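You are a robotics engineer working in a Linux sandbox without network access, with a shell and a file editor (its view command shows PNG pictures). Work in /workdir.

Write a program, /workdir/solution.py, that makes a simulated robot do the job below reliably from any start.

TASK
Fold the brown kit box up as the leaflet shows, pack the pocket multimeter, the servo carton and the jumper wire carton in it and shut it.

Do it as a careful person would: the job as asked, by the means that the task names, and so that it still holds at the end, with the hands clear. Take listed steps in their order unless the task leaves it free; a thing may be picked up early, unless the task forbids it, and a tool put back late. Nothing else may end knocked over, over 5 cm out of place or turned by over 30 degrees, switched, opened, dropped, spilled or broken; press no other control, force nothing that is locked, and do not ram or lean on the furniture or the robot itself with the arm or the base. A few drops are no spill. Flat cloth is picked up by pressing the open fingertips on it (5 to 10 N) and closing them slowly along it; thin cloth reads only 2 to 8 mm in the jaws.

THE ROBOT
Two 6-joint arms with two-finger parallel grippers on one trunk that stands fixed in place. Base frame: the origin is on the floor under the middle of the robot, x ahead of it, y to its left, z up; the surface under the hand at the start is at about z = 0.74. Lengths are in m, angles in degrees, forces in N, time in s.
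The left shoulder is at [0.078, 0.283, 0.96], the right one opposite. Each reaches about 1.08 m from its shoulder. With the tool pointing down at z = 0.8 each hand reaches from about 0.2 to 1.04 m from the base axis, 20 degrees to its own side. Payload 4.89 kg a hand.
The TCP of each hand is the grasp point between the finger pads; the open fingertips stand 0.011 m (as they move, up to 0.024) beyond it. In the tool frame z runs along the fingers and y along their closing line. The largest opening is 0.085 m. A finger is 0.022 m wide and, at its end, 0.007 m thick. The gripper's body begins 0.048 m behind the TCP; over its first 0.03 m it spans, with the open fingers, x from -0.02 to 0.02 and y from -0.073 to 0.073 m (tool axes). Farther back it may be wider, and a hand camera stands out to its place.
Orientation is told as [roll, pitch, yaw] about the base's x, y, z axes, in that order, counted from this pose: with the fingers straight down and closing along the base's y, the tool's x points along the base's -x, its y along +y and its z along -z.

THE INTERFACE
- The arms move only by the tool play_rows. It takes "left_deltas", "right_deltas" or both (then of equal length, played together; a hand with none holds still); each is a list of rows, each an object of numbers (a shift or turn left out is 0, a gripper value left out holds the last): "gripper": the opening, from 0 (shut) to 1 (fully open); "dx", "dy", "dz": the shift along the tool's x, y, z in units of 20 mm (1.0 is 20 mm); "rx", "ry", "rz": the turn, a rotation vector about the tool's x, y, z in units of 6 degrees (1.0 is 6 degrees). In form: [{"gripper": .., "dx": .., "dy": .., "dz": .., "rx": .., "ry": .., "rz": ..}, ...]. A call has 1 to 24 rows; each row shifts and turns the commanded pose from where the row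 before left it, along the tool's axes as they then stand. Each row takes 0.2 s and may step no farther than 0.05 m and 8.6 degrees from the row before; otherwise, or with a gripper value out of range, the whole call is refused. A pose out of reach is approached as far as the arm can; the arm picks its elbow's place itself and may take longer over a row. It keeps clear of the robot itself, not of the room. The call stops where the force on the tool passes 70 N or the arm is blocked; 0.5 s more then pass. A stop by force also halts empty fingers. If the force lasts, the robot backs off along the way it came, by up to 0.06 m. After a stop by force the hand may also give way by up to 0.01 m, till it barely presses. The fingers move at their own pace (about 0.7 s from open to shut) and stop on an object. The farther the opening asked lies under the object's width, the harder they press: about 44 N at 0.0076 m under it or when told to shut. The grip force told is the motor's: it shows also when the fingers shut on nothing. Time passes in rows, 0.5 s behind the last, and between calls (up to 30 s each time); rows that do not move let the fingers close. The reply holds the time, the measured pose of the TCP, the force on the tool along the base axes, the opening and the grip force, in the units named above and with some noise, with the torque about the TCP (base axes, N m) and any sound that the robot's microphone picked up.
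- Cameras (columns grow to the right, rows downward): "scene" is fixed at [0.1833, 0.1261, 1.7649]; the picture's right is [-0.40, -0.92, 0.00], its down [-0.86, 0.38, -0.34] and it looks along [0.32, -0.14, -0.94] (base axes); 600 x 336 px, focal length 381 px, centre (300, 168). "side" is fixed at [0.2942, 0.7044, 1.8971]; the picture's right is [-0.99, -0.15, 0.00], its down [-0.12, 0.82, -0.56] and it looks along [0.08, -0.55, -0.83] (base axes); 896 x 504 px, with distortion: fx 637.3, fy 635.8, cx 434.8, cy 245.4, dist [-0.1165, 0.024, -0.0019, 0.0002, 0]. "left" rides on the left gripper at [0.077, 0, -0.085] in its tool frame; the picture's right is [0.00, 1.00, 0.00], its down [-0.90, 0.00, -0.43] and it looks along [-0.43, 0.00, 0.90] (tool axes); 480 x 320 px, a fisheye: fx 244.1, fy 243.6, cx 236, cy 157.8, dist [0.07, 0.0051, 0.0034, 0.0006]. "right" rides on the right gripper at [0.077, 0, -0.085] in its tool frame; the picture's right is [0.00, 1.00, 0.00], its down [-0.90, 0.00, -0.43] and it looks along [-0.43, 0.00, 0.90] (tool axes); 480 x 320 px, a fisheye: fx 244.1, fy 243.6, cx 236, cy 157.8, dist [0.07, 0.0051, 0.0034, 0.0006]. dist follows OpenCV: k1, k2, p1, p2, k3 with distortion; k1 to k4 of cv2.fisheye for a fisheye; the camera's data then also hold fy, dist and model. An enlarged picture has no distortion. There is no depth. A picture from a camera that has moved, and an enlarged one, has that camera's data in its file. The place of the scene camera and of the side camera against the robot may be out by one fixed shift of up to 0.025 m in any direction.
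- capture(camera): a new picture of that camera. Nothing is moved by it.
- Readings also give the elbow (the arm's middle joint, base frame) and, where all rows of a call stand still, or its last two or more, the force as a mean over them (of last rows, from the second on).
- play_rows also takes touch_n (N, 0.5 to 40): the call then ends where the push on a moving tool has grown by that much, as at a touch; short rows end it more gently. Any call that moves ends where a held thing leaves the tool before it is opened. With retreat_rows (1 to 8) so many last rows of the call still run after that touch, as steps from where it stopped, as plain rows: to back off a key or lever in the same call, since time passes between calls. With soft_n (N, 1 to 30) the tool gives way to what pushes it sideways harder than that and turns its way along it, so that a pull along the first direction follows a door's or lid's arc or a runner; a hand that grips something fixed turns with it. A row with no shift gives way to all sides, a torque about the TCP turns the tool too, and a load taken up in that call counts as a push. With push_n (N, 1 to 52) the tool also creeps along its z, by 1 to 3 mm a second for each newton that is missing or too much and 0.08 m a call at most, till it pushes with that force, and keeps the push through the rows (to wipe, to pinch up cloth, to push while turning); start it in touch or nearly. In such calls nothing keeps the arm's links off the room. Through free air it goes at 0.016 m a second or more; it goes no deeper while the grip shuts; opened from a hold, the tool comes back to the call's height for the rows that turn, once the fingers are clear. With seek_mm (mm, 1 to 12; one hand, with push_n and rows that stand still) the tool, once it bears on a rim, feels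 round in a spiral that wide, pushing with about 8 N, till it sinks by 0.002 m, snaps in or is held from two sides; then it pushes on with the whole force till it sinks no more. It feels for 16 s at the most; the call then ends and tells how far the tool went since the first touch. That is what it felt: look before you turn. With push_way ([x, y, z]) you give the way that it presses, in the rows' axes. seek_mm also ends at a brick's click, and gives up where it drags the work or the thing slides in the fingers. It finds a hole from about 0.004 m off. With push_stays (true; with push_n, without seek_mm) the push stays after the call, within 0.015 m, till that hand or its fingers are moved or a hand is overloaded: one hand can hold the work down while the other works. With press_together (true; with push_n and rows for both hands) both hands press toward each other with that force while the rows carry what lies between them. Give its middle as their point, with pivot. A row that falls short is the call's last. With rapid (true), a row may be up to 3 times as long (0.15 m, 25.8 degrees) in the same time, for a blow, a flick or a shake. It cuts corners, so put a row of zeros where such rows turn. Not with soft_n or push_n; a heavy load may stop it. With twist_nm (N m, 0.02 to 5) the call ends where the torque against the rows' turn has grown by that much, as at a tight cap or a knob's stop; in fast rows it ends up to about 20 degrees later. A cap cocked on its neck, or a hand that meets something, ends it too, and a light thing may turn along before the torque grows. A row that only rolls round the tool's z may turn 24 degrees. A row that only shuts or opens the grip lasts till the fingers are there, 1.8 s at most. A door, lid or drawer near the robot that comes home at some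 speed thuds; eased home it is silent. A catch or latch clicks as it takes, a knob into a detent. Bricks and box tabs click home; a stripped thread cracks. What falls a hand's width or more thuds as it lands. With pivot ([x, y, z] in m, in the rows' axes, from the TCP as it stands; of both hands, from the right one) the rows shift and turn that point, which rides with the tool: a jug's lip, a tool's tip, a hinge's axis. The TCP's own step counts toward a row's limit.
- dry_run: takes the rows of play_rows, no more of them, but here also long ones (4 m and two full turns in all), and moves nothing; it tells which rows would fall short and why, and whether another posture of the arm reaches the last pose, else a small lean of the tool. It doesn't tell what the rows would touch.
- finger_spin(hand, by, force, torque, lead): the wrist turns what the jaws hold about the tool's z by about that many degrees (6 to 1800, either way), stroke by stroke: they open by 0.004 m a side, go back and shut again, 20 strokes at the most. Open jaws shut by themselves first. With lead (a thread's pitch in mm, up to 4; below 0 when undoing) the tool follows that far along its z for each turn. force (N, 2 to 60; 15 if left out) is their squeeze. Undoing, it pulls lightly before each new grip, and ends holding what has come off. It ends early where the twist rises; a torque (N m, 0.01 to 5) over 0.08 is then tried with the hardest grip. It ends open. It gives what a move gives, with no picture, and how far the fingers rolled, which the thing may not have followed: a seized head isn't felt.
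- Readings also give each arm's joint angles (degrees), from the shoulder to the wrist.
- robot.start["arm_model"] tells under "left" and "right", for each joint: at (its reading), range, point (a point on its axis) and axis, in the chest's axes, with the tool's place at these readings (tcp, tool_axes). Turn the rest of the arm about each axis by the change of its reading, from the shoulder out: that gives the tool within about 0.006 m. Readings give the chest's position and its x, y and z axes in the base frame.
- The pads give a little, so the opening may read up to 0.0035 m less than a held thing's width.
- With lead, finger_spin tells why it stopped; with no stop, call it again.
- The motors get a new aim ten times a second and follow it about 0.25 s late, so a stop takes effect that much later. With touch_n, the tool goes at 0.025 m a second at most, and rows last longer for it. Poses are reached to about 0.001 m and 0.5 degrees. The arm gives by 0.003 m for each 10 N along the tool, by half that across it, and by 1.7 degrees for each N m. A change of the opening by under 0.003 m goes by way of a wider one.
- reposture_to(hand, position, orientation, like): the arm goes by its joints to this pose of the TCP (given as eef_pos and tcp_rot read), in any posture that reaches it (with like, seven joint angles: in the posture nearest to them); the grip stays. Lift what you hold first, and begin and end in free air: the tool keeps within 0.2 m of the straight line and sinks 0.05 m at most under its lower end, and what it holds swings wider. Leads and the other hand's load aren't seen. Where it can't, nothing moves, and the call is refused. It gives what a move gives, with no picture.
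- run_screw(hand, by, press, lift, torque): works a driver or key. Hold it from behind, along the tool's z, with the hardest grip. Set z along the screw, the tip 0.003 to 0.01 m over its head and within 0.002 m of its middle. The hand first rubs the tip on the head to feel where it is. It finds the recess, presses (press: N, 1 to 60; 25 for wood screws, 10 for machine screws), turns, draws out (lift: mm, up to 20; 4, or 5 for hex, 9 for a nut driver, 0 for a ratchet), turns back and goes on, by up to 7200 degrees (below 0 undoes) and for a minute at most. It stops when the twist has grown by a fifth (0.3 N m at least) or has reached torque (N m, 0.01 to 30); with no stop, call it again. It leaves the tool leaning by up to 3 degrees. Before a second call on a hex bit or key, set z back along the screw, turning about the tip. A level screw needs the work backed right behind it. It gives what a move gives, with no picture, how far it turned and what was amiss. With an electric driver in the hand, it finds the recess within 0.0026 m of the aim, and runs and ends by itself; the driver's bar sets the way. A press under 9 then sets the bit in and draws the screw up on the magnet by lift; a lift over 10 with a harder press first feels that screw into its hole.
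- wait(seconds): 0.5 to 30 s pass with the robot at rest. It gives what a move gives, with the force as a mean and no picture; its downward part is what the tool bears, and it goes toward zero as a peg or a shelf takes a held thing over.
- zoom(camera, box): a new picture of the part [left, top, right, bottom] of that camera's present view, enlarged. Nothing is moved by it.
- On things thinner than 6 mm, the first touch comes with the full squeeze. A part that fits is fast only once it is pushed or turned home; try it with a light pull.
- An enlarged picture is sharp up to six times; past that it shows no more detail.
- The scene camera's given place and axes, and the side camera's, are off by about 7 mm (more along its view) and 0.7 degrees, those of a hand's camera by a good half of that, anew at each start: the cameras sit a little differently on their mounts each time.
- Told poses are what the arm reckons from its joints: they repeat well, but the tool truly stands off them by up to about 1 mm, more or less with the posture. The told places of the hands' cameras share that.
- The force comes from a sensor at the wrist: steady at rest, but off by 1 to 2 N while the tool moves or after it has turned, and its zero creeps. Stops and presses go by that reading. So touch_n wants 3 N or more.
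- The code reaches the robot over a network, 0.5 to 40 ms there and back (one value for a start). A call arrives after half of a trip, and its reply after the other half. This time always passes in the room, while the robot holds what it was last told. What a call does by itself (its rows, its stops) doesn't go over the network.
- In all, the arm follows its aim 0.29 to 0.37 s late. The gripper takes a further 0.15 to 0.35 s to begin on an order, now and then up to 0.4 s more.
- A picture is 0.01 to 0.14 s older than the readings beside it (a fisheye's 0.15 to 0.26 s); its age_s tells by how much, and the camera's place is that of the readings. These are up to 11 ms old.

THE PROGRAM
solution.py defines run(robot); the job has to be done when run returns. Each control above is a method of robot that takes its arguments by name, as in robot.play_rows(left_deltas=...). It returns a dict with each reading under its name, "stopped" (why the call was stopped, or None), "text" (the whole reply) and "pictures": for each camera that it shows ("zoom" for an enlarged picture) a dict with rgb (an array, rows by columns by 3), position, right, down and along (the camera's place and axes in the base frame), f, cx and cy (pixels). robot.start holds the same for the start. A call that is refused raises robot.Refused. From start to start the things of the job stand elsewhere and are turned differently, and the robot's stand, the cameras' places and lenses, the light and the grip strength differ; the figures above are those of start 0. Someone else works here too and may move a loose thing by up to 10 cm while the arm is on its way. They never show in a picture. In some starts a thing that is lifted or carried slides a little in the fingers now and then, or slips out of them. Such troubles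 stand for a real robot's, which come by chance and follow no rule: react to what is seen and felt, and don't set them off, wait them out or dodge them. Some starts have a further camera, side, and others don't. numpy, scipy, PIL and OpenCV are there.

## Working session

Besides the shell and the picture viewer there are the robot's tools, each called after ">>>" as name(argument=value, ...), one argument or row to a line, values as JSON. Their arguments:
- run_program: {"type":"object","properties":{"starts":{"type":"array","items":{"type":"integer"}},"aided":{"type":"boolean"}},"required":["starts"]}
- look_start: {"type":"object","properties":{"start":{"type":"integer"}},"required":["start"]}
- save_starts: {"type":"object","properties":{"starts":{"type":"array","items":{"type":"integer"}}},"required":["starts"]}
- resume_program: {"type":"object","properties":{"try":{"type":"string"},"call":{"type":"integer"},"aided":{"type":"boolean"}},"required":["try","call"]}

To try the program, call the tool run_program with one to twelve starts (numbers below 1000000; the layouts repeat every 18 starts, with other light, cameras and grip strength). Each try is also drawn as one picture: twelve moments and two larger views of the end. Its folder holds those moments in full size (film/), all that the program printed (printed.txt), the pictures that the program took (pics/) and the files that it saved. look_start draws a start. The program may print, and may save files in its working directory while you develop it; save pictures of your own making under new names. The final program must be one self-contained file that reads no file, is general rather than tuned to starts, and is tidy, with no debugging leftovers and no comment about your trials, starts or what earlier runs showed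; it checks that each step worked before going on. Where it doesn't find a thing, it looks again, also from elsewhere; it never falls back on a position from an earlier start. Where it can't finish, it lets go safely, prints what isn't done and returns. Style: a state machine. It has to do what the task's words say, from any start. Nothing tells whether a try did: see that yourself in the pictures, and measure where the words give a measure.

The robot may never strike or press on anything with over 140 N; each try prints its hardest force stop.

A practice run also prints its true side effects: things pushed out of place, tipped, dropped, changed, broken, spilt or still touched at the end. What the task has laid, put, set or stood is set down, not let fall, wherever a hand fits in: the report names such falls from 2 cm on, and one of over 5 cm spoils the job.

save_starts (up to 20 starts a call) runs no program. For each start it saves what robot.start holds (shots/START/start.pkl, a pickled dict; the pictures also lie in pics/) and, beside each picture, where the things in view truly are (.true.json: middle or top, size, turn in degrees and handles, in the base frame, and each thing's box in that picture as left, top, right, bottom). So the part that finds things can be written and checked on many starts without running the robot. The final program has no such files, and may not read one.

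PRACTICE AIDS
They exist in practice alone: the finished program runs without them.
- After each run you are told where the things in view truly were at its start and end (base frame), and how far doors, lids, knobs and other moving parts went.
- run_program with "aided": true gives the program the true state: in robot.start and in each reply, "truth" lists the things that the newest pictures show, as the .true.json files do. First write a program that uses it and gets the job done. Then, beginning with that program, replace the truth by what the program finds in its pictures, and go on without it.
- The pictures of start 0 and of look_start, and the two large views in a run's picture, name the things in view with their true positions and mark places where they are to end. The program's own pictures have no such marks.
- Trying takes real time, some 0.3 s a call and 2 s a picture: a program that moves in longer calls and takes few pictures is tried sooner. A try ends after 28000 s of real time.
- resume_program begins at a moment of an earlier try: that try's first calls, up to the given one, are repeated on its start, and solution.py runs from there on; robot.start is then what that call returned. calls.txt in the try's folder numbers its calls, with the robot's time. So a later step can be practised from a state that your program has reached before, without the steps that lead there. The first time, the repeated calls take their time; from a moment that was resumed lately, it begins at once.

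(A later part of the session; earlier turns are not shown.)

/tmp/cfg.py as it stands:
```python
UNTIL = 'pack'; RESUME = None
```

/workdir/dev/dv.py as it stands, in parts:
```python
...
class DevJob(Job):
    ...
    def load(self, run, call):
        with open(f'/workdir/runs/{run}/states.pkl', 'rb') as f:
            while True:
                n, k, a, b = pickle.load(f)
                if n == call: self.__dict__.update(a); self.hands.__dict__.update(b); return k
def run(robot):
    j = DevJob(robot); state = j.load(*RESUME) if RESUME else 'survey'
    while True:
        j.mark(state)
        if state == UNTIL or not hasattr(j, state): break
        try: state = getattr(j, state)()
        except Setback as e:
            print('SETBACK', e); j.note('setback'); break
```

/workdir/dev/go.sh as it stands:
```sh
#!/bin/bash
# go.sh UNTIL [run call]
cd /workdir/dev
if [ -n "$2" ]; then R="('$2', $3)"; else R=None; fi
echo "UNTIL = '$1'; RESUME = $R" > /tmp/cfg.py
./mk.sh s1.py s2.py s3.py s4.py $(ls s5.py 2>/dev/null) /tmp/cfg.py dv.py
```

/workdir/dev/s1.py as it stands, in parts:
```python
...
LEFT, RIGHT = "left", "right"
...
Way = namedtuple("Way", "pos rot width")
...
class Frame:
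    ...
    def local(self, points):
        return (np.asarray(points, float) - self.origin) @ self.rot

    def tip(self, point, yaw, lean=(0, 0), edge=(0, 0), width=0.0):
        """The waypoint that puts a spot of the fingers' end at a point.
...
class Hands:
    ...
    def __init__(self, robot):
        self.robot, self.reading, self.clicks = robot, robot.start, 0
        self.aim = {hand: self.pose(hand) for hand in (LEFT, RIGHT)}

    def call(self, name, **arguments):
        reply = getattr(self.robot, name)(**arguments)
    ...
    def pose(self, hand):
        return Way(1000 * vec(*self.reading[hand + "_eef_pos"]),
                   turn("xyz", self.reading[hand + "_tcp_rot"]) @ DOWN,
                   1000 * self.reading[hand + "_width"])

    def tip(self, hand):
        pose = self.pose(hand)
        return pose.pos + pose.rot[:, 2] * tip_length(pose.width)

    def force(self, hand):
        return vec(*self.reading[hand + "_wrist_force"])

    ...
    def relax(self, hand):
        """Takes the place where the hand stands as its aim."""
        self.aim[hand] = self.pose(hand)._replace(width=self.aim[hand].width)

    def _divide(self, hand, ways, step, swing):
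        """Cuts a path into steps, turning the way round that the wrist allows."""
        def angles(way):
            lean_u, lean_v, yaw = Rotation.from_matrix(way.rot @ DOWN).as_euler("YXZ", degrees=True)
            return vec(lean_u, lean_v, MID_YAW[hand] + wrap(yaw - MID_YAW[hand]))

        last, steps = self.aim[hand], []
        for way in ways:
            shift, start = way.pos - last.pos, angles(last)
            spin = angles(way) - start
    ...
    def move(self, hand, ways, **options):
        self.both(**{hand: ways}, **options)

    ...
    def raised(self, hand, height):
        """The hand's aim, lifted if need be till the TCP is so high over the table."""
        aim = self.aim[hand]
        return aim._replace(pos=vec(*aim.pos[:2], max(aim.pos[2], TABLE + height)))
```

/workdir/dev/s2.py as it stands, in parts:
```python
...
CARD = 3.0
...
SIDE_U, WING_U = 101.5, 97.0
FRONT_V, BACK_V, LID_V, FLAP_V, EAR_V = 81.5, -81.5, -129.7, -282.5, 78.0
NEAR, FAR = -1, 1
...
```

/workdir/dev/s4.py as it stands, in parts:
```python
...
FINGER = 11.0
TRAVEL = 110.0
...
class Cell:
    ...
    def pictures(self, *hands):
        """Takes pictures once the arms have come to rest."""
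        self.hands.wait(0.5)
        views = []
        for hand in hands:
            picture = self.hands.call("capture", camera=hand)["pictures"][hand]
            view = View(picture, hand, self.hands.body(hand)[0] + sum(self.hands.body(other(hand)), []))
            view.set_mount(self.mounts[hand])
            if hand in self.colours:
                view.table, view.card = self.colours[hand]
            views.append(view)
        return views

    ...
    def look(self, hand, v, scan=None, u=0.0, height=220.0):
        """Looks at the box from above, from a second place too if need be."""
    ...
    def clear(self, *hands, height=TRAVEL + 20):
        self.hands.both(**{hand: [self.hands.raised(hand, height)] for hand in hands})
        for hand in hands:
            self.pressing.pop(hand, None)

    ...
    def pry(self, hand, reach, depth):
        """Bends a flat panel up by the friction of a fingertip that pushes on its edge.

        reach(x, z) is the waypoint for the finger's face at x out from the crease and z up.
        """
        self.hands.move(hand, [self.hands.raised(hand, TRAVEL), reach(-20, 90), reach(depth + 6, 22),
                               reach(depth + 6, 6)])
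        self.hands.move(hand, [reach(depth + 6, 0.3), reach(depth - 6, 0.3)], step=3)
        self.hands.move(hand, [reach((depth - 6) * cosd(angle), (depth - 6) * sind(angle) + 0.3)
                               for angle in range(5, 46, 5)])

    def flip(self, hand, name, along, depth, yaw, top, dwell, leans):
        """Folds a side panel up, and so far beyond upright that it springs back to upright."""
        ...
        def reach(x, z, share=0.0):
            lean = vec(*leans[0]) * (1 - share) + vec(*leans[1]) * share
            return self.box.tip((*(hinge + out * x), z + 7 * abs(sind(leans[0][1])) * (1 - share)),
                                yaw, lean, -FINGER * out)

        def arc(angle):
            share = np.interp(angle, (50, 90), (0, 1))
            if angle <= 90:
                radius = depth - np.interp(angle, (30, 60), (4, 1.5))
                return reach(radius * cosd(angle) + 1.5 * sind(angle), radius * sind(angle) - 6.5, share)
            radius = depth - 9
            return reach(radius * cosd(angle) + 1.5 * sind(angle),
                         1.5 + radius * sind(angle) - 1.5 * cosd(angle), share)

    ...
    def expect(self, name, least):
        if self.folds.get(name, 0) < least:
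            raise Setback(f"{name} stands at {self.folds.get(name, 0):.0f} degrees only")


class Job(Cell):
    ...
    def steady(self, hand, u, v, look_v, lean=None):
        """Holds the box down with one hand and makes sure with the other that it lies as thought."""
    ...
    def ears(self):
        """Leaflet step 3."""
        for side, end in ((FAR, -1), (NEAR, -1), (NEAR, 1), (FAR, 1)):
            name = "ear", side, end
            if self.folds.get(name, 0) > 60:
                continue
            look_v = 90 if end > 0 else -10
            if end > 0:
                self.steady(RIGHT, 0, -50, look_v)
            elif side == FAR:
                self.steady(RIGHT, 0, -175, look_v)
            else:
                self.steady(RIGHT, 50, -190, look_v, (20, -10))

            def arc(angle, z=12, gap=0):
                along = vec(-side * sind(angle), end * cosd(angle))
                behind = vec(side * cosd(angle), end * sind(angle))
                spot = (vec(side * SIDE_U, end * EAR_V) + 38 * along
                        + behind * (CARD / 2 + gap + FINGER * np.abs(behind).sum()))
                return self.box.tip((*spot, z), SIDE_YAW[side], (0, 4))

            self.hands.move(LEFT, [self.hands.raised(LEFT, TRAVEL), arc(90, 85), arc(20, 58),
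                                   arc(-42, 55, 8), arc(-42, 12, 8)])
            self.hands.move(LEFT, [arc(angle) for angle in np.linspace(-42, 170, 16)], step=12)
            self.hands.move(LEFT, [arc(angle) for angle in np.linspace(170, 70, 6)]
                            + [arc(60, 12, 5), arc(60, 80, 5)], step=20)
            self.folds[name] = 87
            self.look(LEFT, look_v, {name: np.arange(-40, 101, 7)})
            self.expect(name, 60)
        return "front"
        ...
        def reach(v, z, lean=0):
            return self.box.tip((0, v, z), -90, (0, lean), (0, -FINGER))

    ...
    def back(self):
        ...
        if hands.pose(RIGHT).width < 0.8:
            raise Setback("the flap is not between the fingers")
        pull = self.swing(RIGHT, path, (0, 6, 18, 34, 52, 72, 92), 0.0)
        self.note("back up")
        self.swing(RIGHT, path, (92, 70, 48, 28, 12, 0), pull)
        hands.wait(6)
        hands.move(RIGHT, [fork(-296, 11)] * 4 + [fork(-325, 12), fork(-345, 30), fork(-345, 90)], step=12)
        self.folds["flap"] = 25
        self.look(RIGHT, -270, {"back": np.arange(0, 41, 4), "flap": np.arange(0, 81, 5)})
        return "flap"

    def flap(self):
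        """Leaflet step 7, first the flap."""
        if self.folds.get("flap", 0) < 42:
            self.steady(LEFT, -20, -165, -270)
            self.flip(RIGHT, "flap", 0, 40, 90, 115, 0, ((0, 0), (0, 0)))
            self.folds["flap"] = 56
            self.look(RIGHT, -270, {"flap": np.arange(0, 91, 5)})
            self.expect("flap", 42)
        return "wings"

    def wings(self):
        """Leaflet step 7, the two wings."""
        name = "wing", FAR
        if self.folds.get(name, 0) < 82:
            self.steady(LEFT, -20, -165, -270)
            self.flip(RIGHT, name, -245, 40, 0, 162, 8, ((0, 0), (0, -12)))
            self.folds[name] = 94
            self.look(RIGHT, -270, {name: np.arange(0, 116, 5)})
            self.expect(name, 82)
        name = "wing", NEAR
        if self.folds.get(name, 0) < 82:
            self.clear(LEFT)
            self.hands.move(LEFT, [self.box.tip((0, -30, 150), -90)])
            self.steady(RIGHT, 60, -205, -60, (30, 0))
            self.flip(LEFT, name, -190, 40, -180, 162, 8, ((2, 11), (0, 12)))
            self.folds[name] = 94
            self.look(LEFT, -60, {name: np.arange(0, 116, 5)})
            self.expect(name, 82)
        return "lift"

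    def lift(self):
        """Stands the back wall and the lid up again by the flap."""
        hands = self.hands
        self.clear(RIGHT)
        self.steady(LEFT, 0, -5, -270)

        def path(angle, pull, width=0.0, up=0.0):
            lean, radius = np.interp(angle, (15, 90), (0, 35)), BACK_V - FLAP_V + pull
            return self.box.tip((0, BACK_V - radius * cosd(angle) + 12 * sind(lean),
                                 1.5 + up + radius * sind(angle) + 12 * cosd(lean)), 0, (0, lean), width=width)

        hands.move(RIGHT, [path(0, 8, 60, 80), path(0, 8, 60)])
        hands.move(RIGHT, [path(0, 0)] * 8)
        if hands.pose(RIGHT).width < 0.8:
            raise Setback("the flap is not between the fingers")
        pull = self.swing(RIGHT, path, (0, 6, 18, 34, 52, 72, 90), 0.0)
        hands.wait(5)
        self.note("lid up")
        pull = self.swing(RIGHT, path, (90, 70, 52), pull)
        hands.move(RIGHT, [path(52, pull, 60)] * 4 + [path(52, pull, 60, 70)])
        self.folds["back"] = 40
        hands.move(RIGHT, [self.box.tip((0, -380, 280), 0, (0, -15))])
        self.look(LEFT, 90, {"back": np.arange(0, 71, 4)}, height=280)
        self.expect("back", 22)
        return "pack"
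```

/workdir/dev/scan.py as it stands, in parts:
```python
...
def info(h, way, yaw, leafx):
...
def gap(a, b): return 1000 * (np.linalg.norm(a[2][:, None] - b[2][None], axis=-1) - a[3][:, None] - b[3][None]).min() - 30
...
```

```bash
cd /workdir/dev; cat > scan2.py <<'EOF'
import sys, itertools, numpy as np
from arm import *
from scan import info, gap
G = {}
for p in ('s1.py','s2.py'): exec(open('/workdir/dev/'+p).read(), G)
tool, Frame, vec, sind, cosd = (G[k] for k in 'tool Frame vec sind cosd'.split())
LAY = [(378,-211),(370,-198),(397,-259),(352,-172),(436,-240),(475,-218),(426,-130)]
def ear(box, a, z, gapp, lv, r=38):
    side, end = -1, -1
    along = vec(-side*sind(a), end*cosd(a)); behind = vec(side*cosd(a), end*sind(a))
    spot = vec(side*101.5, end*78) + r*along + behind*(1.5+gapp+11*np.abs(behind).sum())
    return box.tip((*spot, z), -180, (0, lv))
def one(c):
    u, v, lu, lv = c; res = []
    for (x, y), Ws in zip(LAY, WS):
        box = Frame(x, y, 0); h = info(Rt, box.tip((u, v, -8), 90, (lu, lv), (0, -11)), 90, x+200)
        if not h: return (-99, c)
        res.append((min(h[0], *(gap(w, h) for w in Ws)), h[1] if h[0] < 0 else ''))
    return (round(min(r[0] for r in res)), c, [f'{r[0]:.0f}{r[1]}' for r in res])
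for wl in (4, 12):
    WS = [[info(L, ear(Frame(x, y, 0), *k), -180, x+200) for k in ((-42,55,8,wl),(-42,12,8,wl),(0,12,0,min(wl,8)),(45,12,0,4),(90,12,0,4))] for x, y in LAY]
    from multiprocessing import Pool
    with Pool(2) as P: R = P.map(one, list(itertools.product((0,40,75),(-190,-230,-265),(0,15,30),(-10,-25,-35))))
    print(wl); [print(r) for r in sorted(R, reverse=True)[:8]]
EOF
time python3 scan2.py
```

```text
4
(-36, (0, -190, 15, -10), ['-25', '-25', '-36', '-23', '-16', '-12', '-10'])
(-38, (40, -190, 15, -10), ['-28', '-28', '-38', '-26', '1', '15', '20'])
(-39, (75, -190, 0, -10), ['-29', '-29', '-39', '-28', '-15', '-10', '3'])
(-40, (40, -190, 0, -10), ['-33', '-31', '-40', '-26', '-33', '-26', '-8'])
(-41, (75, -190, 15, -10), ['-32', '-31', '-41', '-30', '-4', '29', '37'])
(-41, (0, -230, 15, -10), ['-33', '-32', '-41', '-30', '-1', '18', '23'])
(-41, (0, -230, 0, -10), ['-36', '-37', '-41', '-32', '-10', '0', '14'])
(-42, (40, -230, 0, -10), ['-35', '-34', '-42', '-31', '-2', '5', '21'])
12
(-20, (0, -190, 15, -10), ['-16', '-14', '-20', '-11', '-16', '-12', '-10'])
(-23, (75, -190, 0, -10), ['-14', '-13', '-23', '-10', '-15', '-10', '3'])
(-23, (40, -190, 15, -10), ['-12', '-10', '-23', '-8', '12', '15', '20'])
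(-25, (75, -190, 15, -10), ['-15', '-13', '-25', '-7', '7', '38', '37'])
(-27, (0, -190, 30, -10), ['-16', '-14', '-27', '-7', '6', '17', '16'])
(-27, (0, -230, 15, -10), ['-22', '-22', '-27', '-16', '13', '18', '23'])
(-28, (40, -230, 15, -10), ['-18', '-18', '-28', '-14', '11', '39', '39'])
(-28, (40, -230, 0, -10), ['-25', '-24', '-28', '-17', '-2', '5', '21'])
real	0m5.652s
user	0m9.636s
sys	0m0.156s
```

```bash
cd /workdir/dev; python3 - <<'EOF'
s = open('s4.py').read()
old = s[s.index("                spot = (vec(side * SIDE_U, end * EAR_V) + 38 * along"):s.index("            self.hands.move(LEFT, [self.hands.raised(LEFT, TRAVEL), arc(90, 85)")]
new = '''                spot = (vec(side * SIDE_U, end * EAR_V) + 38 * along
                        + behind * (CARD / 2 + gap + np.abs(behind) @ (7, FINGER)))
                return self.box.tip((*spot, z), -90, edge=(side * 40, 0), width=66)

'''
s = s.replace(old, new)
s = s.replace('''        """Leaflet step 3."""''', '''        """Leaflet step 3. The outer finger pushes low down, so that the side does not tip in."""''')
open('s4.py','w').write(s)
EOF
python3 fake2.py 0 3 4 5 10 14 15 2>&1 | cut -c1-250; ./go.sh pack 037_start10 45
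```

```text
0 (426,-130,-30) t=404 calls=194 pics=30 | ears: gap=16(box-box l[38,-114,6 y-91] r[0,-166,-3 y89]@48)
3 (378,-211,-99) t=394 calls=188 pics=29 | ears: gap=16(box-box l[38,-114,6 y-92] r[0,-166,-3 y88]@42)
4 (436,-240,-109) t=403 calls=194 pics=30 | ears: gap=16(box-box l[38,-114,6 y-92] r[0,-166,-3 y87]@48)
5 (370,-198,-73) t=404 calls=194 pics=30 | ears: gap=16(box-box l[38,-114,6 y-89] r[-0,-166,-3 y91]@48)
10 (397,-259,-167) t=393 calls=188 pics=29 | ears: gap=15(w2-upper l[-103,-91,49 y-92] r[51,-179,-8 y88]@49) | wings: gap=24(w2-upper l[-154,-190,24 y-180] r[60,-205,-10 y90]@160)
14 (352,-172,-35) t=395 calls=188 pics=29 | ears: gap=16(box-box l[38,-114,6 y-90] r[-0,-166,-3 y90]@42)
15 (475,-218,-97) t=394 calls=188 pics=29 | ears: gap=16(box-box l[38,-114,6 y-90] r[-0,-166,-3 y90]@42)
```

```bash
cd /workdir/dev; sed -i 's/return self.box.tip((\*spot, z), -90, edge=(side \* 40, 0), width=66)/return self.box.tip((*spot, z), -90, (0, 4), (side * 42, 0), 70)/; s/self.steady(RIGHT, 0, -175, look_v)/self.steady(RIGHT, 0, -200, look_v)/' s4.py; python3 fake2.py 0 3 4 5 10 14 15 2>&1 | cut -c1-250; ./go.sh pack 037_start10 45
```

```text
0 (426,-130,-30) t=404 calls=194 pics=30
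3 (378,-211,-99) t=394 calls=188 pics=29
4 (436,-240,-109) t=404 calls=194 pics=30
5 (370,-198,-73) t=404 calls=194 pics=30
10 (397,-259,-167) t=393 calls=188 pics=29 | ears: gap=25(w2-upper l[-101,-92,48 y-92] r[51,-179,-8 y88]@49) | wings: gap=24(w2-upper l[-154,-190,24 y-180] r[60,-205,-10 y90]@160)
14 (352,-172,-35) t=395 calls=188 pics=29
15 (475,-218,-97) t=395 calls=188 pics=29
```

>>> resume_program(
  try="037_start10",
  call=45,
  aided=true,
)

```text
start 10: the program ran to its end; ended at 382 s after 141 calls; force stops 0; side effects: homebox left dust is still touched; picture: runs/038_start10/film.png
truly, at the start (base frame, m): brown kit box middle [0.393, -0.267, 0.741], turned 168.0 degrees; pocket multimeter middle [0.377, 0.057, 0.748], turned -162.0 degrees; brown kit box inside top [0.392, -0.269, 0.743], turned 168.0 degrees; servo carton middle [0.535, -0.007, 0.75], turned 76.0 degrees; jumper wire carton middle [0.472, 0.096, 0.748], turned -63.0 degrees; box leaflet middle [0.694, -0.237, 0.873], turned -90.0 degrees; brown kit box left side middle [0.515, -0.294, 0.741], turned to 0.0 degrees (shut 90.0, open 0.0); brown kit box left back ear middle [0.493, -0.397, 0.741], turned to 0.0 degrees (shut 90.0, open 0.0); brown kit box back wall middle [0.37, -0.37, 0.741], turned to -0.0 degrees (shut 90.0, open 0.0); brown kit box left front ear middle [0.538, -0.189, 0.741], turned to -0.0 degrees (shut 90.0, open 0.0); brown kit box left lid wing middle [0.461, -0.496, 0.741], turned to 0.0 degrees (shut 90.0, open 0.0); yellow patch plug middle [0.399, 0.178, 0.746], turned -90.0 degrees; brown kit box front wall middle [0.415, -0.164, 0.741], turned to -0.0 degrees (shut 90.0, open 0.0); brown kit box wall top middle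 [0.421, -0.137, 0.741], turned to -0.0 degrees (shut 90.0, open 0.0); brown kit box lid middle [0.348, -0.469, 0.741], turned to 0.0 degrees (shut 90.0, open 0.0); brown kit box inner wall middle [0.427, -0.111, 0.741], turned to -0.0 degrees (shut 90.0, open 0.0)
truly, at the end (base frame, m): brown kit box middle [0.408, -0.168, 0.752], turned 179.0 degrees; pocket multimeter middle [0.377, 0.057, 0.748], turned -162.0 degrees; brown kit box inside top [0.408, -0.17, 0.754], turned 179.0 degrees; servo carton middle [0.535, -0.007, 0.75], turned 76.0 degrees; jumper wire carton middle [0.472, 0.096, 0.748], turned -63.0 degrees; brown kit box left lid wing middle [0.508, -0.378, 0.759], turned to 75.2 degrees (shut 90.0, open 0.0); brown kit box lid middle [0.406, -0.374, 0.741], turned to 0.2 degrees (shut 90.0, open 0.0); brown kit box left back ear middle [0.482, -0.251, 0.766], turned to 86.8 degrees (shut 90.0, open 0.0); brown kit box lid flap middle [0.405, -0.461, 0.758], turned to 55.6 degrees (shut 90.0, open 0.0); brown kit box back wall middle [0.407, -0.273, 0.742], turned to 7.3 degrees (shut 90.0, open 0.0); brown kit box wall top middle [0.409, -0.097, 0.811], turned to 86.6 degrees (shut 90.0, open 0.0); brown kit box inner wall middle [0.409, -0.097, 0.787], turned to 92.5 degrees (shut 90.0, open 0.0); brown kit box front wall middle [0.409, -0.09, 0.787], turned to 89.4 degrees (shut 90.0, open 0.0); brown kit box right side middle [0.307, -0.17, 0.777], turned to 89.8 degrees (shut 90.0, open 0.0); brown kit box right back ear middle [0.333, -0.247, 0.766], turned to 91.7 degrees (shut 90.0, open 0.0); brown kit box left side middle [0.51, -0.173, 0.776], turned to 89.7 degrees (shut 90.0, open 0.0)
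truly, parts that move: brown kit box left side turns from 90 (shut) to 0 (open) degrees: 0 at the start, 0 to 149.3 on the way, 89.7 at the end; brown kit box left back ear turns from 90 (shut) to 0 (open) degrees: 0 at the start, -39.1 to 169.5 on the way, 86.8 at the end; brown kit box back wall turns from 90 (shut) to 0 (open) degrees: -0 at the start, -0.6 to 88.6 on the way, 7.3 at the end; brown kit box left front ear turns from 90 (shut) to 0 (open) degrees: -0 at the start, -39.1 to 165.4 on the way, 89.6 at the end; brown kit box left lid wing turns from 90 (shut) to 0 (open) degrees: 0 at the start, 0 to 156.7 on the way, 75.2 at the end; brown kit box front wall turns from 90 (shut) to 0 (open) degrees: -0 at the start, -0.1 to 90.5 on the way, 89.4 at the end; brown kit box wall top turns from 90 (shut) to 0 (open) degrees: -0 at the start, -0.1 to 97.4 on the way, 86.6 at the end; brown kit box lid turns from 90 (shut) to 0 (open) degrees: 0 at the start, -0.9 to 11.4 on the way, 0.2 at the end
== ears call=45 t=101.6
[50] l box 407,-260,-1.7 m0.94 err [-1.1  0.2] -0.3 
[56] l box 403,-259,-0.9 m0.93 err [-1.4  0.1] -0.1 earFb=91/87
[61] l box 404,-260,-0.9 m0.94 err [-1.7  0.6] -0.1 
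[67] l box 416,-257,-3.5 m0.94 err [-0.9  0.5] 0.5 earNb=88/92
[72] l box 414,-257,-3.5 m0.86 err [ 0.1 -0.2] 0.5 
[78] l box 415,-257,-3.4 m0.86 err [-0.6  0.2] 0.4 earNf=86/84
[84] l box 416,-258,-3.5 m0.80 err [-1.7  0.6] 0.5 earFf=86/85
== front call=84 t=174.2
[95] l box 416,-258,-3.2 m0.94 err [-1.2 -1.5] 0.2 front=53/50 top=46/44
== roll call=95 t=203.6
   NOTE 99 ['stopped in row 5 (left hand): the held thing left the tool; the commanded pose is now the measured one']
   NOTE 107 ['stopped in row 3 (left hand): the held thing left the tool; the commanded pose is now the measured one']
   NOTE 109 ['stopped in row 3 (left hand): the held thing left the tool; the commanded pose is now the measured one']
== lock call=111 t=229.9
   NOTE 117 ['heard: click, click']
[117] seat l[-0.6 77.5 50.1] e[-0.7 -0.9 12.1] w0.0 r[  2.1 -38.1   8.9] e[ 2.4  1.4 12.3] w0.0 top=87 front=90 inner=92 earNf=90 earFf=90
[121] l box 416,-264,-3.5 m0.85 err [0.3 1.8] 0.5 
== slide call=121 t=248.4
[130] l box 405,-168,-0.1 m0.94 err [0.9 1.8] 0.1 
== back call=130 t=266.0
[135] r box 406,-166,-0.0 m0.99 err [-0.1 -0.6] 0.0 
[151] back up l[ -0.4 -16.9   8.5] e[-0.4 -2.2 11.7] w0.0 r[  0.1 -68.7 209.4] e[ 0.1  0.3 -2.5] w2.9 flap=15 back=89 lid=6
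[161] r box 408,-168,-0.1 m0.97 err [-0.1  0.5] 0.1 back=6/6 flap=22
== flap call=161 t=323.9
[166] r box 408,-167,-0.0 m1.00 err [-0.6 -0.8] 0.0 
[172] r box 408,-167,0.0 m0.98 err [-0.6 -1.1] -0.0 flap=55/56
== wings call=172 t=344.9
[182] r box 409,-168,-0.8 m0.99 err [-0.6 -1.4] -0.2 wingF=93/93
   FORCE 186 right [14.9  0.5 65.5]
SETBACK the holding finger stands on something
[186] setback l[ -1.8 -28.3 152.2] e[-1.8  2.3  2.2] w0.0 r[  74.2 -205.4   11.8] e[12.9 -0.3 22.5] w0.0 wingF=75
```

```bash
cd /workdir/dev; python3 - <<'EOF'
s = open('s4.py').read()
a = s.index("    def flap(self):"); b = s.index("    def lift(self):")
new = '''    def wings(self):
        """Leaflet step 7, the two wings."""
        name = "wing", NEAR
        if self.folds.get(name, 0) < 82:
            self.clear(LEFT)
            self.hands.move(LEFT, [self.box.tip((0, -30, 150), -90)])
            self.steady(RIGHT, 60, -205, -60, (30, 0))
            self.flip(LEFT, name, -190, 40, -180, 162, 8, ((2, 11), (0, 12)))
            self.folds[name] = 94
            self.look(LEFT, -60, {name: np.arange(0, 116, 5)})
            self.expect(name, 82)
        name = "wing", FAR
        if self.folds.get(name, 0) < 82:
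            self.clear(RIGHT)
            self.hands.move(RIGHT, [self.box.tip((60, -290, 150), 90)])
            self.steady(LEFT, -20, -165, -270)
            self.flip(RIGHT, name, -245, 40, 0, 162, 8, ((0, 0), (0, -12)))
            self.folds[name] = 94
            self.look(RIGHT, -270, {name: np.arange(0, 116, 5)})
            self.expect(name, 82)
        return "flap"

    def flap(self):
        """Leaflet step 7, the flap."""
        if self.folds.get("flap", 0) < 42:
            self.steady(LEFT, -20, -165, -270)
            self.flip(RIGHT, "flap", 0, 40, 90, 115, 0, ((0, 0), (0, 0)))
            self.folds["flap"] = 56
            self.look(RIGHT, -270, {"flap": np.arange(0, 91, 5)})
            self.expect("flap", 42)
        return "lift"

'''
s = s[:a] + new + s[b:]
s = s.replace('''"flap": np.arange(0, 81, 5)})
        return "flap"''', '''"flap": np.arange(0, 81, 5)})
        return "wings"''')
open('s4.py','w').write(s)
EOF
python3 fake2.py 0 3 10 14 15 2>&1 | cut -c1-250; ./go.sh pack 038_start10 130; grep -n "call=" ../runs/038_start10/printed.txt; tail -3 ../runs/038_start10/calls.txt
```

```text
0 (426,-130,-30) t=406 calls=196 pics=30
3 (378,-211,-99) t=396 calls=190 pics=29
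10 (397,-259,-167) t=395 calls=190 pics=29 | ears: gap=25(w2-upper l[-101,-92,48 y-92] r[51,-179,-8 y88]@49) | wings: gap=24(w2-upper l[-154,-190,24 y-180] r[60,-205,-10 y90]@142)
14 (352,-172,-35) t=397 calls=190 pics=29
15 (475,-218,-97) t=396 calls=190 pics=29
1:== ears call=45 t=101.6
9:== front call=84 t=174.2
11:== roll call=95 t=203.6
15:== lock call=111 t=229.9
19:== slide call=121 t=248.4
21:== back call=130 t=266.0
25:== flap call=161 t=323.9
28:== wings call=172 t=344.9
184 378.6 s play_rows
185 380.8 s play_rows
186 382.4 s play_rows
```

>>> resume_program(
  try="038_start10",
  call=130,
  aided=true,
)

```text
start 10: the program ran to its end; ended at 364 s after 48 calls; force stops 0; side effects: homebox lid is still touched; picture: runs/039_start10/film.png
truly, at the start (base frame, m): brown kit box middle [0.393, -0.267, 0.741], turned 168.0 degrees; pocket multimeter middle [0.377, 0.057, 0.748], turned -162.0 degrees; brown kit box inside top [0.392, -0.269, 0.743], turned 168.0 degrees; servo carton middle [0.535, -0.007, 0.75], turned 76.0 degrees; jumper wire carton middle [0.472, 0.096, 0.748], turned -63.0 degrees; box leaflet middle [0.694, -0.237, 0.873], turned -90.0 degrees; brown kit box left side middle [0.515, -0.294, 0.741], turned to 0.0 degrees (shut 90.0, open 0.0); brown kit box left back ear middle [0.493, -0.397, 0.741], turned to 0.0 degrees (shut 90.0, open 0.0); brown kit box back wall middle [0.37, -0.37, 0.741], turned to -0.0 degrees (shut 90.0, open 0.0); brown kit box left front ear middle [0.538, -0.189, 0.741], turned to -0.0 degrees (shut 90.0, open 0.0); brown kit box left lid wing middle [0.461, -0.496, 0.741], turned to 0.0 degrees (shut 90.0, open 0.0); yellow patch plug middle [0.399, 0.178, 0.746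], turned -90.0 degrees; brown kit box front wall middle [0.415, -0.164, 0.741], turned to -0.0 degrees (shut 90.0, open 0.0); brown kit box wall top middle [0.421, -0.137, 0.741], turned to -0.0 degrees (shut 90.0, open 0.0); brown kit box lid middle [0.348, -0.469, 0.741], turned to 0.0 degrees (shut 90.0, open 0.0); brown kit box inner wall middle [0.427, -0.111, 0.741], turned to -0.0 degrees (shut 90.0, open 0.0)
truly, at the end (base frame, m): brown kit box middle [0.408, -0.168, 0.75], turned 180.0 degrees; pocket multimeter middle [0.377, 0.057, 0.748], turned -162.0 degrees; brown kit box inside top [0.408, -0.17, 0.752], turned 180.0 degrees; servo carton middle [0.535, -0.007, 0.75], turned 76.0 degrees; jumper wire carton middle [0.472, 0.096, 0.748], turned -63.0 degrees; brown kit box left lid wing middle [0.523, -0.377, 0.742], turned to 0.6 degrees (shut 90.0, open 0.0); brown kit box lid middle [0.408, -0.374, 0.741], turned to 0.1 degrees (shut 90.0, open 0.0); brown kit box lid flap middle [0.408, -0.468, 0.749], turned to 22.1 degrees (shut 90.0, open 0.0); brown kit box left back ear middle [0.482, -0.25, 0.766], turned to 86.9 degrees (shut 90.0, open 0.0); brown kit box back wall middle [0.408, -0.273, 0.741], turned to 6.1 degrees (shut 90.0, open 0.0); brown kit box right lid wing middle [0.292, -0.377, 0.742], turned to 0.3 degrees (shut 90.0, open 0.0); brown kit box right back ear middle [0.333, -0.248, 0.766], turned to 91.7 degrees (shut 90.0, open 0.0); brown kit box left side middle [0.509, -0.171, 0.774], turned to 89.7 degrees (shut 90.0, open 0.0); brown kit box wall top middle [0.408, -0.095, 0.807], turned to 86.6 degrees (shut 90.0, open 0.0); brown kit box inner wall middle [0.408, -0.096, 0.783], turned to 92.5 degrees (shut 90.0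, open 0.0); brown kit box right side middle [0.306, -0.171, 0.774], turned to 89.9 degrees (shut 90.0, open 0.0)
truly, parts that move: brown kit box left side turns from 90 (shut) to 0 (open) degrees: 0 at the start, 0 to 90 on the way, 89.7 at the end; brown kit box left back ear turns from 90 (shut) to 0 (open) degrees: 0 at the start, -17.9 to 169.5 on the way, 86.9 at the end; brown kit box back wall turns from 90 (shut) to 0 (open) degrees: -0 at the start, -0.6 to 87.9 on the way, 6.1 at the end; brown kit box left front ear turns from 90 (shut) to 0 (open) degrees: -0 at the start, -17.9 to 165.4 on the way, 89.6 at the end; brown kit box left lid wing turns from 90 (shut) to 0 (open) degrees: 0 at the start, 0 to 0.6 on the way, 0.6 at the end; brown kit box front wall turns from 90 (shut) to 0 (open) degrees: -0 at the start, -0.1 to 90.5 on the way, 89.4 at the end; brown kit box wall top turns from 90 (shut) to 0 (open) degrees: -0 at the start, -0.1 to 97.4 on the way, 86.6 at the end; brown kit box lid turns from 90 (shut) to 0 (open) degrees: 0 at the start, -1.3 to 11.4 on the way, 0.1 at the end
== back call=130 t=266.0
[135] r box 406,-166,-0.0 m1.00 err [-0.2  0.3] 0.0 
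[151] back up l[ -0.6 -17.    8.4] e[-0.6 -2.4 11.6] w0.0 r[ -0.5 -69.6 209.9] e[-0.5 -0.6 -2.5] w2.9 flap=15 back=88 lid=7
[161] r box 408,-168,-0.1 m0.98 err [0.3 0.3] 0.1 back=6/6 flap=22/22
== wings call=161 t=323.7
[168] l box 408,-168,-0.0 m0.69 err [-1.2 -0.2] 0.0 
[178] l box 408,-168,0.0 m0.71 err [-0.4  0.1] -0.0 wingN=0/0
SETBACK ('wing', -1) stands at 0 degrees only
[178] setback l[ -1.1 -57.3 221.7] e[-1.   2.8  1.7] w0.0 r[  59.8 -206.     3.3] e[ 0.9 -0.6 13.2] w0.0
```

```bash
cd /workdir/dev; python3 - <<'EOF'
s = open('dv.py').read()
s = s.replace("""        return r
class DevJob""", """        if name == 'play_rows' and any(a <= self.n <= b for a, b in LOUD):
            B = JOB.box
            print('   ', self.n, *(f'{h[0]}{B.local(self.tip(h))} e{(self.pose(h).pos - WANT.get(h, self.aim[h]).pos) @ B.rot} F{(self.force(h) @ B.rot).round()} w{self.pose(h).width:.1f}' for h in (LEFT, RIGHT) if h + '_deltas' in kw))
        return r
    def _rows(self, hand, steps):
        rows, last = super()._rows(hand, steps); WANT[hand] = last
        return rows, last
WANT = {}
class DevJob""")
s = s.replace("    j = DevJob(robot);", "    global JOB\n    j = JOB = DevJob(robot);")
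open('dv.py','w').write(s)
EOF
cat > go.sh <<'EOF'
#!/bin/bash
# [LOUD='(a,b),'] go.sh UNTIL [run call]
cd /workdir/dev
if [ -n "$2" ]; then R="('$2', $3)"; else R=None; fi
echo "UNTIL = '$1'; RESUME = $R; LOUD = [$LOUD]" > /tmp/cfg.py
./mk.sh s1.py s2.py s3.py s4.py $(ls s5.py 2>/dev/null) /tmp/cfg.py dv.py
EOF
LOUD='(162,180)' ./go.sh pack 039_start10 161
```

```text
(no output)
```

>>> resume_program(
  try="039_start10",
  call=161,
  aided=true,
)

```text
start 10: the program ran to its end; ended at 364 s after 17 calls; force stops 0; side effects: homebox lid is still touched; picture: runs/040_start10/film.png
truly, at the start (base frame, m): brown kit box middle [0.393, -0.267, 0.741], turned 168.0 degrees; pocket multimeter middle [0.377, 0.057, 0.748], turned -162.0 degrees; brown kit box inside top [0.392, -0.269, 0.743], turned 168.0 degrees; servo carton middle [0.535, -0.007, 0.75], turned 76.0 degrees; jumper wire carton middle [0.472, 0.096, 0.748], turned -63.0 degrees; box leaflet middle [0.694, -0.237, 0.873], turned -90.0 degrees; brown kit box left side middle [0.515, -0.294, 0.741], turned to 0.0 degrees (shut 90.0, open 0.0); brown kit box left back ear middle [0.493, -0.397, 0.741], turned to 0.0 degrees (shut 90.0, open 0.0); brown kit box back wall middle [0.37, -0.37, 0.741], turned to -0.0 degrees (shut 90.0, open 0.0); brown kit box left front ear middle [0.538, -0.189, 0.741], turned to -0.0 degrees (shut 90.0, open 0.0); brown kit box left lid wing middle [0.461, -0.496, 0.741], turned to 0.0 degrees (shut 90.0, open 0.0); yellow patch plug middle [0.399, 0.178, 0.746], turned -90.0 degrees; brown kit box front wall middle [0.415, -0.164, 0.741], turned to -0.0 degrees (shut 90.0, open 0.0); brown kit box wall top middle [0.421, -0.137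, 0.741], turned to -0.0 degrees (shut 90.0, open 0.0); brown kit box lid middle [0.348, -0.469, 0.741], turned to 0.0 degrees (shut 90.0, open 0.0); brown kit box inner wall middle [0.427, -0.111, 0.741], turned to -0.0 degrees (shut 90.0, open 0.0)
truly, at the end (base frame, m): brown kit box middle [0.408, -0.168, 0.751], turned 180.0 degrees; pocket multimeter middle [0.377, 0.057, 0.748], turned -162.0 degrees; brown kit box inside top [0.408, -0.17, 0.752], turned 180.0 degrees; servo carton middle [0.535, -0.007, 0.75], turned 76.0 degrees; jumper wire carton middle [0.472, 0.096, 0.748], turned -63.0 degrees; brown kit box left lid wing middle [0.523, -0.377, 0.742], turned to 0.6 degrees (shut 90.0, open 0.0); brown kit box lid middle [0.408, -0.374, 0.741], turned to 0.1 degrees (shut 90.0, open 0.0); brown kit box lid flap middle [0.408, -0.469, 0.749], turned to 22.1 degrees (shut 90.0, open 0.0); brown kit box left back ear middle [0.482, -0.25, 0.766], turned to 86.9 degrees (shut 90.0, open 0.0); brown kit box back wall middle [0.408, -0.273, 0.741], turned to 6.3 degrees (shut 90.0, open 0.0); brown kit box right lid wing middle [0.292, -0.377, 0.742], turned to 0.3 degrees (shut 90.0, open 0.0); brown kit box right back ear middle [0.333, -0.248, 0.766], turned to 91.7 degrees (shut 90.0, open 0.0); brown kit box left side middle [0.509, -0.171, 0.775], turned to 89.7 degrees (shut 90.0, open 0.0); brown kit box wall top middle [0.408, -0.095, 0.807], turned to 86.6 degrees (shut 90.0, open 0.0); brown kit box inner wall middle [0.408, -0.097, 0.784], turned to 92.5 degrees (shut 90.0, open 0.0); brown kit box right side middle [0.306, -0.171, 0.775], turned to 89.9 degrees (shut 90.0, open 0.0)
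truly, parts that move: brown kit box left side turns from 90 (shut) to 0 (open) degrees: 0 at the start, 0 to 89.8 on the way, 89.7 at the end; brown kit box left back ear turns from 90 (shut) to 0 (open) degrees: 0 at the start, 0 to 89.4 on the way, 86.9 at the end; brown kit box back wall turns from 90 (shut) to 0 (open) degrees: -0 at the start, -0.1 to 87.9 on the way, 6.3 at the end; brown kit box left front ear turns from 90 (shut) to 0 (open) degrees: -0 at the start, -0 to -0 on the way, -0 at the end; brown kit box left lid wing turns from 90 (shut) to 0 (open) degrees: 0 at the start, 0 to 0.6 on the way, 0.6 at the end; brown kit box front wall turns from 90 (shut) to 0 (open) degrees: -0 at the start, -0 to 89.4 on the way, 89.4 at the end; brown kit box wall top turns from 90 (shut) to 0 (open) degrees: -0 at the start, -0 to 86.7 on the way, 86.6 at the end; brown kit box lid turns from 90 (shut) to 0 (open) degrees: 0 at the start, -1.3 to 11.4 on the way, 0.1 at the end
== wings call=161 t=323.7
    162 l[ -2.5 -10.9 111.8] e[-0.9  1.4  0.8] F[-4. -0. -1.] w0.0
    163 l[ -1.6 -27.9 151. ] e[-1.5  2.5  1. ] F[-3.  0. -1.] w0.0
    164 r[  60.  -205.5   11.4] e[-0.1 -0.4 -0.5] F[ 1. -0. -1.] w0.0
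    165 r[  60.5 -205.6    3.3] e[ 0.7 -0.5 13.2] F[-8. -1. 40.] w0.0
    166 l[ -0.5 -56.8 221.6] e[-0.4  3.6  1.6] F[-3.  0. -1.] w0.0
[168] l box 408,-168,-0.1 m0.67 err [-0.9  0.2] 0.1 
    169 l[-155.4 -190.9   11. ] e[-1.5 -0.5  3.2] F[-5.  1. -1.] w0.0
    170 l[-142.5 -191.1    5.5] e[-0.6 -0.7  3.4] F[-5.  0. -2.] w0.0
    171 l[-132.7 -190.5   29.9] e[-0.7 -0.   3.8] F[-5.  0. -1.] w0.0
    172 l[-155.6 -190.3   12. ] e[-0.7  0.1  3.2] F[-5.  0. -1.] w0.0
    173 l[ -79.4 -190.7   16.6] e[-0.4 -0.3  4. ] F[-5.  0. -1.] w0.0
    175 l[ -88.8 -189.6   94.4] e[-0.8  0.8  4.3] F[-4.  0. -1.] w0.0
    176 l[ -0.5 -56.7 221.3] e[-0.5  3.7  1.3] F[-3. -0. -1.] w0.0
[178] l box 408,-168,-0.1 m0.68 err [-0.2  0.1] 0.1 wingN=1/0
SETBACK ('wing', -1) stands at 1 degrees only
[178] setback l[ -0.8 -57.7 222. ] e[-0.5  2.8  2. ] w0.0 r[  60.6 -205.9    3.4] e[ 1.2 -0.6 13.3] w0.0
```

```bash
cd /workdir/dev; cat > /tmp/chk.py <<'EOF'
import pickle, sys, types, numpy as np
np.set_printoptions(precision=2, suppress=True)
G = {}
for p in ('s1.py','s2.py','s3.py'): exec(open('/workdir/dev/'+p).read(), G)
m = sys.modules['devmod'] = types.ModuleType('devmod')
for k in ('Way','Frame','Item'): setattr(m, k, G[k])
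R = G['Rotation']
for run in sys.argv[1:]:
    f = open(f'/workdir/runs/{run}/states.pkl','rb')
    while True:
        try: n, k, a, b = pickle.load(f)
        except EOFError: break
        H = G['Hands'].__new__(G['Hands']); H.__dict__.update(b)
        print(run, n, k, *(f"{h[0]} {H.pose(h).pos - H.aim[h].pos} {np.degrees(R.from_matrix(H.pose(h).rot @ H.aim[h].rot.T).as_rotvec())} F{np.linalg.norm(H.force(h)):.0f}" for h in ('left','right')))
EOF
python3 /tmp/chk.py 037_start10 037_start14 038_start10
```

```text
037_start10 0 survey l [0. 0. 0.] [0. 0. 0.] F0 r [0. 0. 0.] [0. 0. 0.] F0
037_start10 13 square l [-0.04 -0.1  -0.22] [-0.   0.   0.1] F1 r [-0.14 -0.8   0.18] [-0.09  0.    0.03] F1
037_start10 20 sides l [-0.45  0.55  0.2 ] [0.01 0.2  0.28] F4 r [-0.07 -0.25  0.05] [ 0.18  0.21 -0.11] F2
037_start10 45 ears l [ 0.12 -0.5  -0.1 ] [-0.11 -0.2  -0.05] F4 r [ 1.87 -0.97 12.44] [ 0.49 -0.66 -0.28] F42
037_start14 0 survey l [0. 0. 0.] [0. 0. 0.] F0 r [0. 0. 0.] [0. 0. 0.] F0
037_start14 13 square l [-0.62 -0.09 -0.22] [ 0.  -0.2  0. ] F1 r [0.08 0.61 0.28] [0.09 0.1  0.07] F1
037_start14 20 sides l [-0.63  0.12 -0.2 ] [0.   0.1  0.07] F5 r [-0.22  0.93  0.35] [ 0.   -0.1   0.07] F3
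037_start14 45 ears l [-0.85  0.33 -0.5 ] [ 0.1  -0.1  -0.04] F5 r [ 1.35  0.34 12.24] [ 0.7  -0.4  -0.17] F42
038_start10 45 ears l [ 0.12 -0.5  -0.1 ] [-0.11 -0.2  -0.05] F4 r [ 1.87 -0.97 12.44] [ 0.49 -0.66 -0.28] F42
038_start10 84 front l [-0.09 -0.23  0.6 ] [-0.09  0.11 -0.02] F4 r [ 0.63 -0.11 12.44] [ 0.68 -0.29 -0.04] F42
038_start10 95 roll l [-0.34  0.06  0.5 ] [-0.21 -0.09 -0.28] F3 r [ 1.03 -1.81 12.14] [ 0.28 -0.34 -0.1 ] F41
038_start10 111 lock l [ -1.12 -11.22   3.86] [-1.4  -0.02 -0.26] F36 r [ 2.83  3.29 12.14] [ 1.83 -1.32 -0.05] F55
038_start10 121 slide l [-0.36  3.97 -1.3 ] [-1.   -0.04  0.14] F3 r [ 2.53  1.29 12.24] [ 1.14 -1.04  0.04] F50
038_start10 130 back l [-1.13  3.95 -1.8 ] [-0.9  0.  -0.1] F3 r [-0.53 -0.12 -0.1 ] [-0.11 -0.09  0.06] F2
038_start10 161 flap l [-0.13 -1.91 11.84] [-1.9  -0.39 -0.37] F24 r [-0.54 -0.05  0.1 ] [-0.   -0.2   0.04] F2
038_start10 172 wings l [-0.88 -0.74 11.64] [-1.4  -0.07 -0.22] F16 r [ 0.01  0.34 -0.5 ] [-0.   -0.1   0.03] F2
```

```bash
cd /workdir/dev; python3 - <<'EOF'
s = open('s1.py').read()
s = s.replace('''        self.aim = {hand: self.pose(hand) for hand in (LEFT, RIGHT)}
''', '''        self.aim = {hand: self.pose(hand) for hand in (LEFT, RIGHT)}
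        self.checks = {LEFT: 10, RIGHT: 10}
''')
s = s.replace('''        self.aim[hand] = self.pose(hand)._replace(width=self.aim[hand].width)
''', '''        self.aim[hand] = self.pose(hand)._replace(width=self.aim[hand].width)
        self.checks[hand] = 0

    def settle(self, hand):
        """Corrects the aim of a hand that rests in free air, for a stop leaves it uncertain."""
        self.checks[hand] += 1
        pose, aim = self.pose(hand), self.aim[hand]
        error = Rotation.from_matrix(pose.rot @ aim.rot.T).as_rotvec()
        rot = Rotation.from_rotvec(error / self.checks[hand]).as_matrix() @ aim.rot
        self.aim[hand] = Way(pose.pos, rot, aim.width)
''')
open('s1.py','w').write(s)
s = open('s4.py').read()
s = s.replace('''            picture = self.hands.call("capture", camera=hand)["pictures"][hand]
''', '''            self.hands.settle(hand)
            picture = self.hands.call("capture", camera=hand)["pictures"][hand]
''')
s = s.replace('''                               reach(depth + 6, 6)])
        self.hands.move(hand, [reach(depth + 6, 0.3)''', '''                               reach(depth + 6, 6), reach(depth + 6, 6)])
        self.hands.settle(hand)
        self.hands.move(hand, [reach(depth + 6, 0.3)''')
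open('s4.py','w').write(s)
s = open('dv.py').read()
s = s.replace("self.hands.__dict__.update(b); return k", "self.hands.__dict__.update({'checks': {LEFT: 0, RIGHT: 0}} | b); return k")
open('dv.py','w').write(s)
EOF
LOUD='(169,171)' ./go.sh pack 039_start10 161
```

```text
(no output)
```

>>> resume_program(
  try="039_start10",
  call=161,
  aided=true,
)

```text
start 10: the program ran to its end; ended at 458 s after 62 calls; force stops 0; side effects: none; picture: runs/041_start10/film.png
truly, at the start (base frame, m): brown kit box middle [0.393, -0.267, 0.741], turned 168.0 degrees; pocket multimeter middle [0.377, 0.057, 0.748], turned -162.0 degrees; brown kit box inside top [0.392, -0.269, 0.743], turned 168.0 degrees; servo carton middle [0.535, -0.007, 0.75], turned 76.0 degrees; jumper wire carton middle [0.472, 0.096, 0.748], turned -63.0 degrees; box leaflet middle [0.694, -0.237, 0.873], turned -90.0 degrees; brown kit box left side middle [0.515, -0.294, 0.741], turned to 0.0 degrees (shut 90.0, open 0.0); brown kit box left back ear middle [0.493, -0.397, 0.741], turned to 0.0 degrees (shut 90.0, open 0.0); brown kit box back wall middle [0.37, -0.37, 0.741], turned to -0.0 degrees (shut 90.0, open 0.0); brown kit box left front ear middle [0.538, -0.189, 0.741], turned to -0.0 degrees (shut 90.0, open 0.0); brown kit box left lid wing middle [0.461, -0.496, 0.741], turned to 0.0 degrees (shut 90.0, open 0.0); yellow patch plug middle [0.399, 0.178, 0.746], turned -90.0 degrees; brown kit box front wall middle [0.415, -0.164, 0.741], turned to -0.0 degrees (shut 90.0, open 0.0); brown kit box wall top middle [0.421, -0.137, 0.741], turned to -0.0 degrees (shut 90.0, open 0.0); brown kit box lid middle [0.348, -0.469, 0.741], turned to 0.0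 degrees (shut 90.0, open 0.0); brown kit box inner wall middle [0.427, -0.111, 0.741], turned to -0.0 degrees (shut 90.0, open 0.0)
truly, at the end (base frame, m): brown kit box middle [0.41, -0.169, 0.741], turned 180.0 degrees; pocket multimeter middle [0.377, 0.057, 0.748], turned -162.0 degrees; brown kit box inside top [0.41, -0.17, 0.743], turned 180.0 degrees; servo carton middle [0.535, -0.007, 0.75], turned 76.0 degrees; jumper wire carton middle [0.472, 0.096, 0.748], turned -63.0 degrees; brown kit box lid flap middle [0.409, -0.408, 0.885], turned to 53.8 degrees (shut 90.0, open 0.0); brown kit box wall top middle [0.41, -0.09, 0.79], turned to 86.6 degrees (shut 90.0, open 0.0); brown kit box inner wall middle [0.41, -0.094, 0.766], turned to 92.5 degrees (shut 90.0, open 0.0); brown kit box front wall middle [0.41, -0.087, 0.766], turned to 89.4 degrees (shut 90.0, open 0.0); brown kit box right front ear middle [0.338, -0.09, 0.766], turned to 89.6 degrees (shut 90.0, open 0.0); brown kit box lid middle [0.409, -0.349, 0.818], turned to -0.1 degrees (shut 90.0, open 0.0); brown kit box right side middle [0.308, -0.168, 0.766], turned to 89.8 degrees (shut 90.0, open 0.0); brown kit box left side middle [0.512, -0.169, 0.766], turned to 89.6 degrees (shut 90.0, open 0.0); brown kit box right lid wing middle [0.314, -0.339, 0.834], turned to 94.5 degrees (shut 90.0, open 0.0); brown kit box left lid wing middle [0.505, -0.34, 0.834], turned to 93.6 degrees (shut 90.0, open 0.0); brown kit box right back ear middle [0.335, -0.246, 0.766], turned to 91.6 degrees (shut 90.0, open 0.0)
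truly, parts that move: brown kit box left side turns from 90 (shut) to 0 (open) degrees: 0 at the start, 0 to 89.7 on the way, 89.6 at the end; brown kit box left back ear turns from 90 (shut) to 0 (open) degrees: 0 at the start, 0 to 89.4 on the way, 87.1 at the end; brown kit box back wall turns from 90 (shut) to 0 (open) degrees: -0 at the start, -0 to 86.7 on the way, 38.3 at the end; brown kit box left front ear turns from 90 (shut) to 0 (open) degrees: -0 at the start, -0 to -0 on the way, -0 at the end; brown kit box left lid wing turns from 90 (shut) to 0 (open) degrees: 0 at the start, 0 to 157.5 on the way, 93.6 at the end; brown kit box front wall turns from 90 (shut) to 0 (open) degrees: -0 at the start, -0 to 89.4 on the way, 89.4 at the end; brown kit box wall top turns from 90 (shut) to 0 (open) degrees: -0 at the start, -0 to 86.7 on the way, 86.6 at the end; brown kit box lid turns from 90 (shut) to 0 (open) degrees: 0 at the start, -1.9 to 5.7 on the way, -0.1 at the end
== wings call=161 t=323.7
[168] l box 408,-168,-0.0 m0.68 err [-0.7 -0.1] 0.0 
    169 l[-155.  -189.7    7.7] e[-1.   0.3 -0.1] F[-5.  0. -1.] w0.0
    170 l[-148.3 -190.2    1.6] e[-5.9 -0.2 -0.5] F[-20.   1.  -0.] w0.0
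    171 l[-137.6 -190.5   27.8] e[-5.2 -0.5  1.7] F[-19.   3.   5.] w0.0
[178] l box 408,-171,0.6 m0.66 err [0.3 3. ] -0.6 wingN=92/95
[185] r box 409,-167,0.0 m0.95 err [-0.8 -0.6] -0.0 
[195] r box 409,-168,-0.3 m0.86 err [ 0.4 -0.5] 0.3 wingF=94/94
== flap call=195 t=404.3
[201] r box 409,-168,-0.3 m0.94 err [-0.5 -1.3] 0.3 flap=56/57
== lift call=201 t=419.2
[207] r box 410,-168,-0.4 m0.95 err [ 0.3 -1.4] 0.4 
[216] lid up l[  0.3 -16.2   8.4] e[ 0.4 -1.7 11.8] w0.0 r[ -0.3 -75.1 209.6] e[-0.2 -0.5 -2.3] w3.2 flap=32 back=87 lid=6
[223] l box 411,-170,-0.3 m0.87 err [-0.8  0.9] 0.3 back=38
== pack call=223 t=457.6
```

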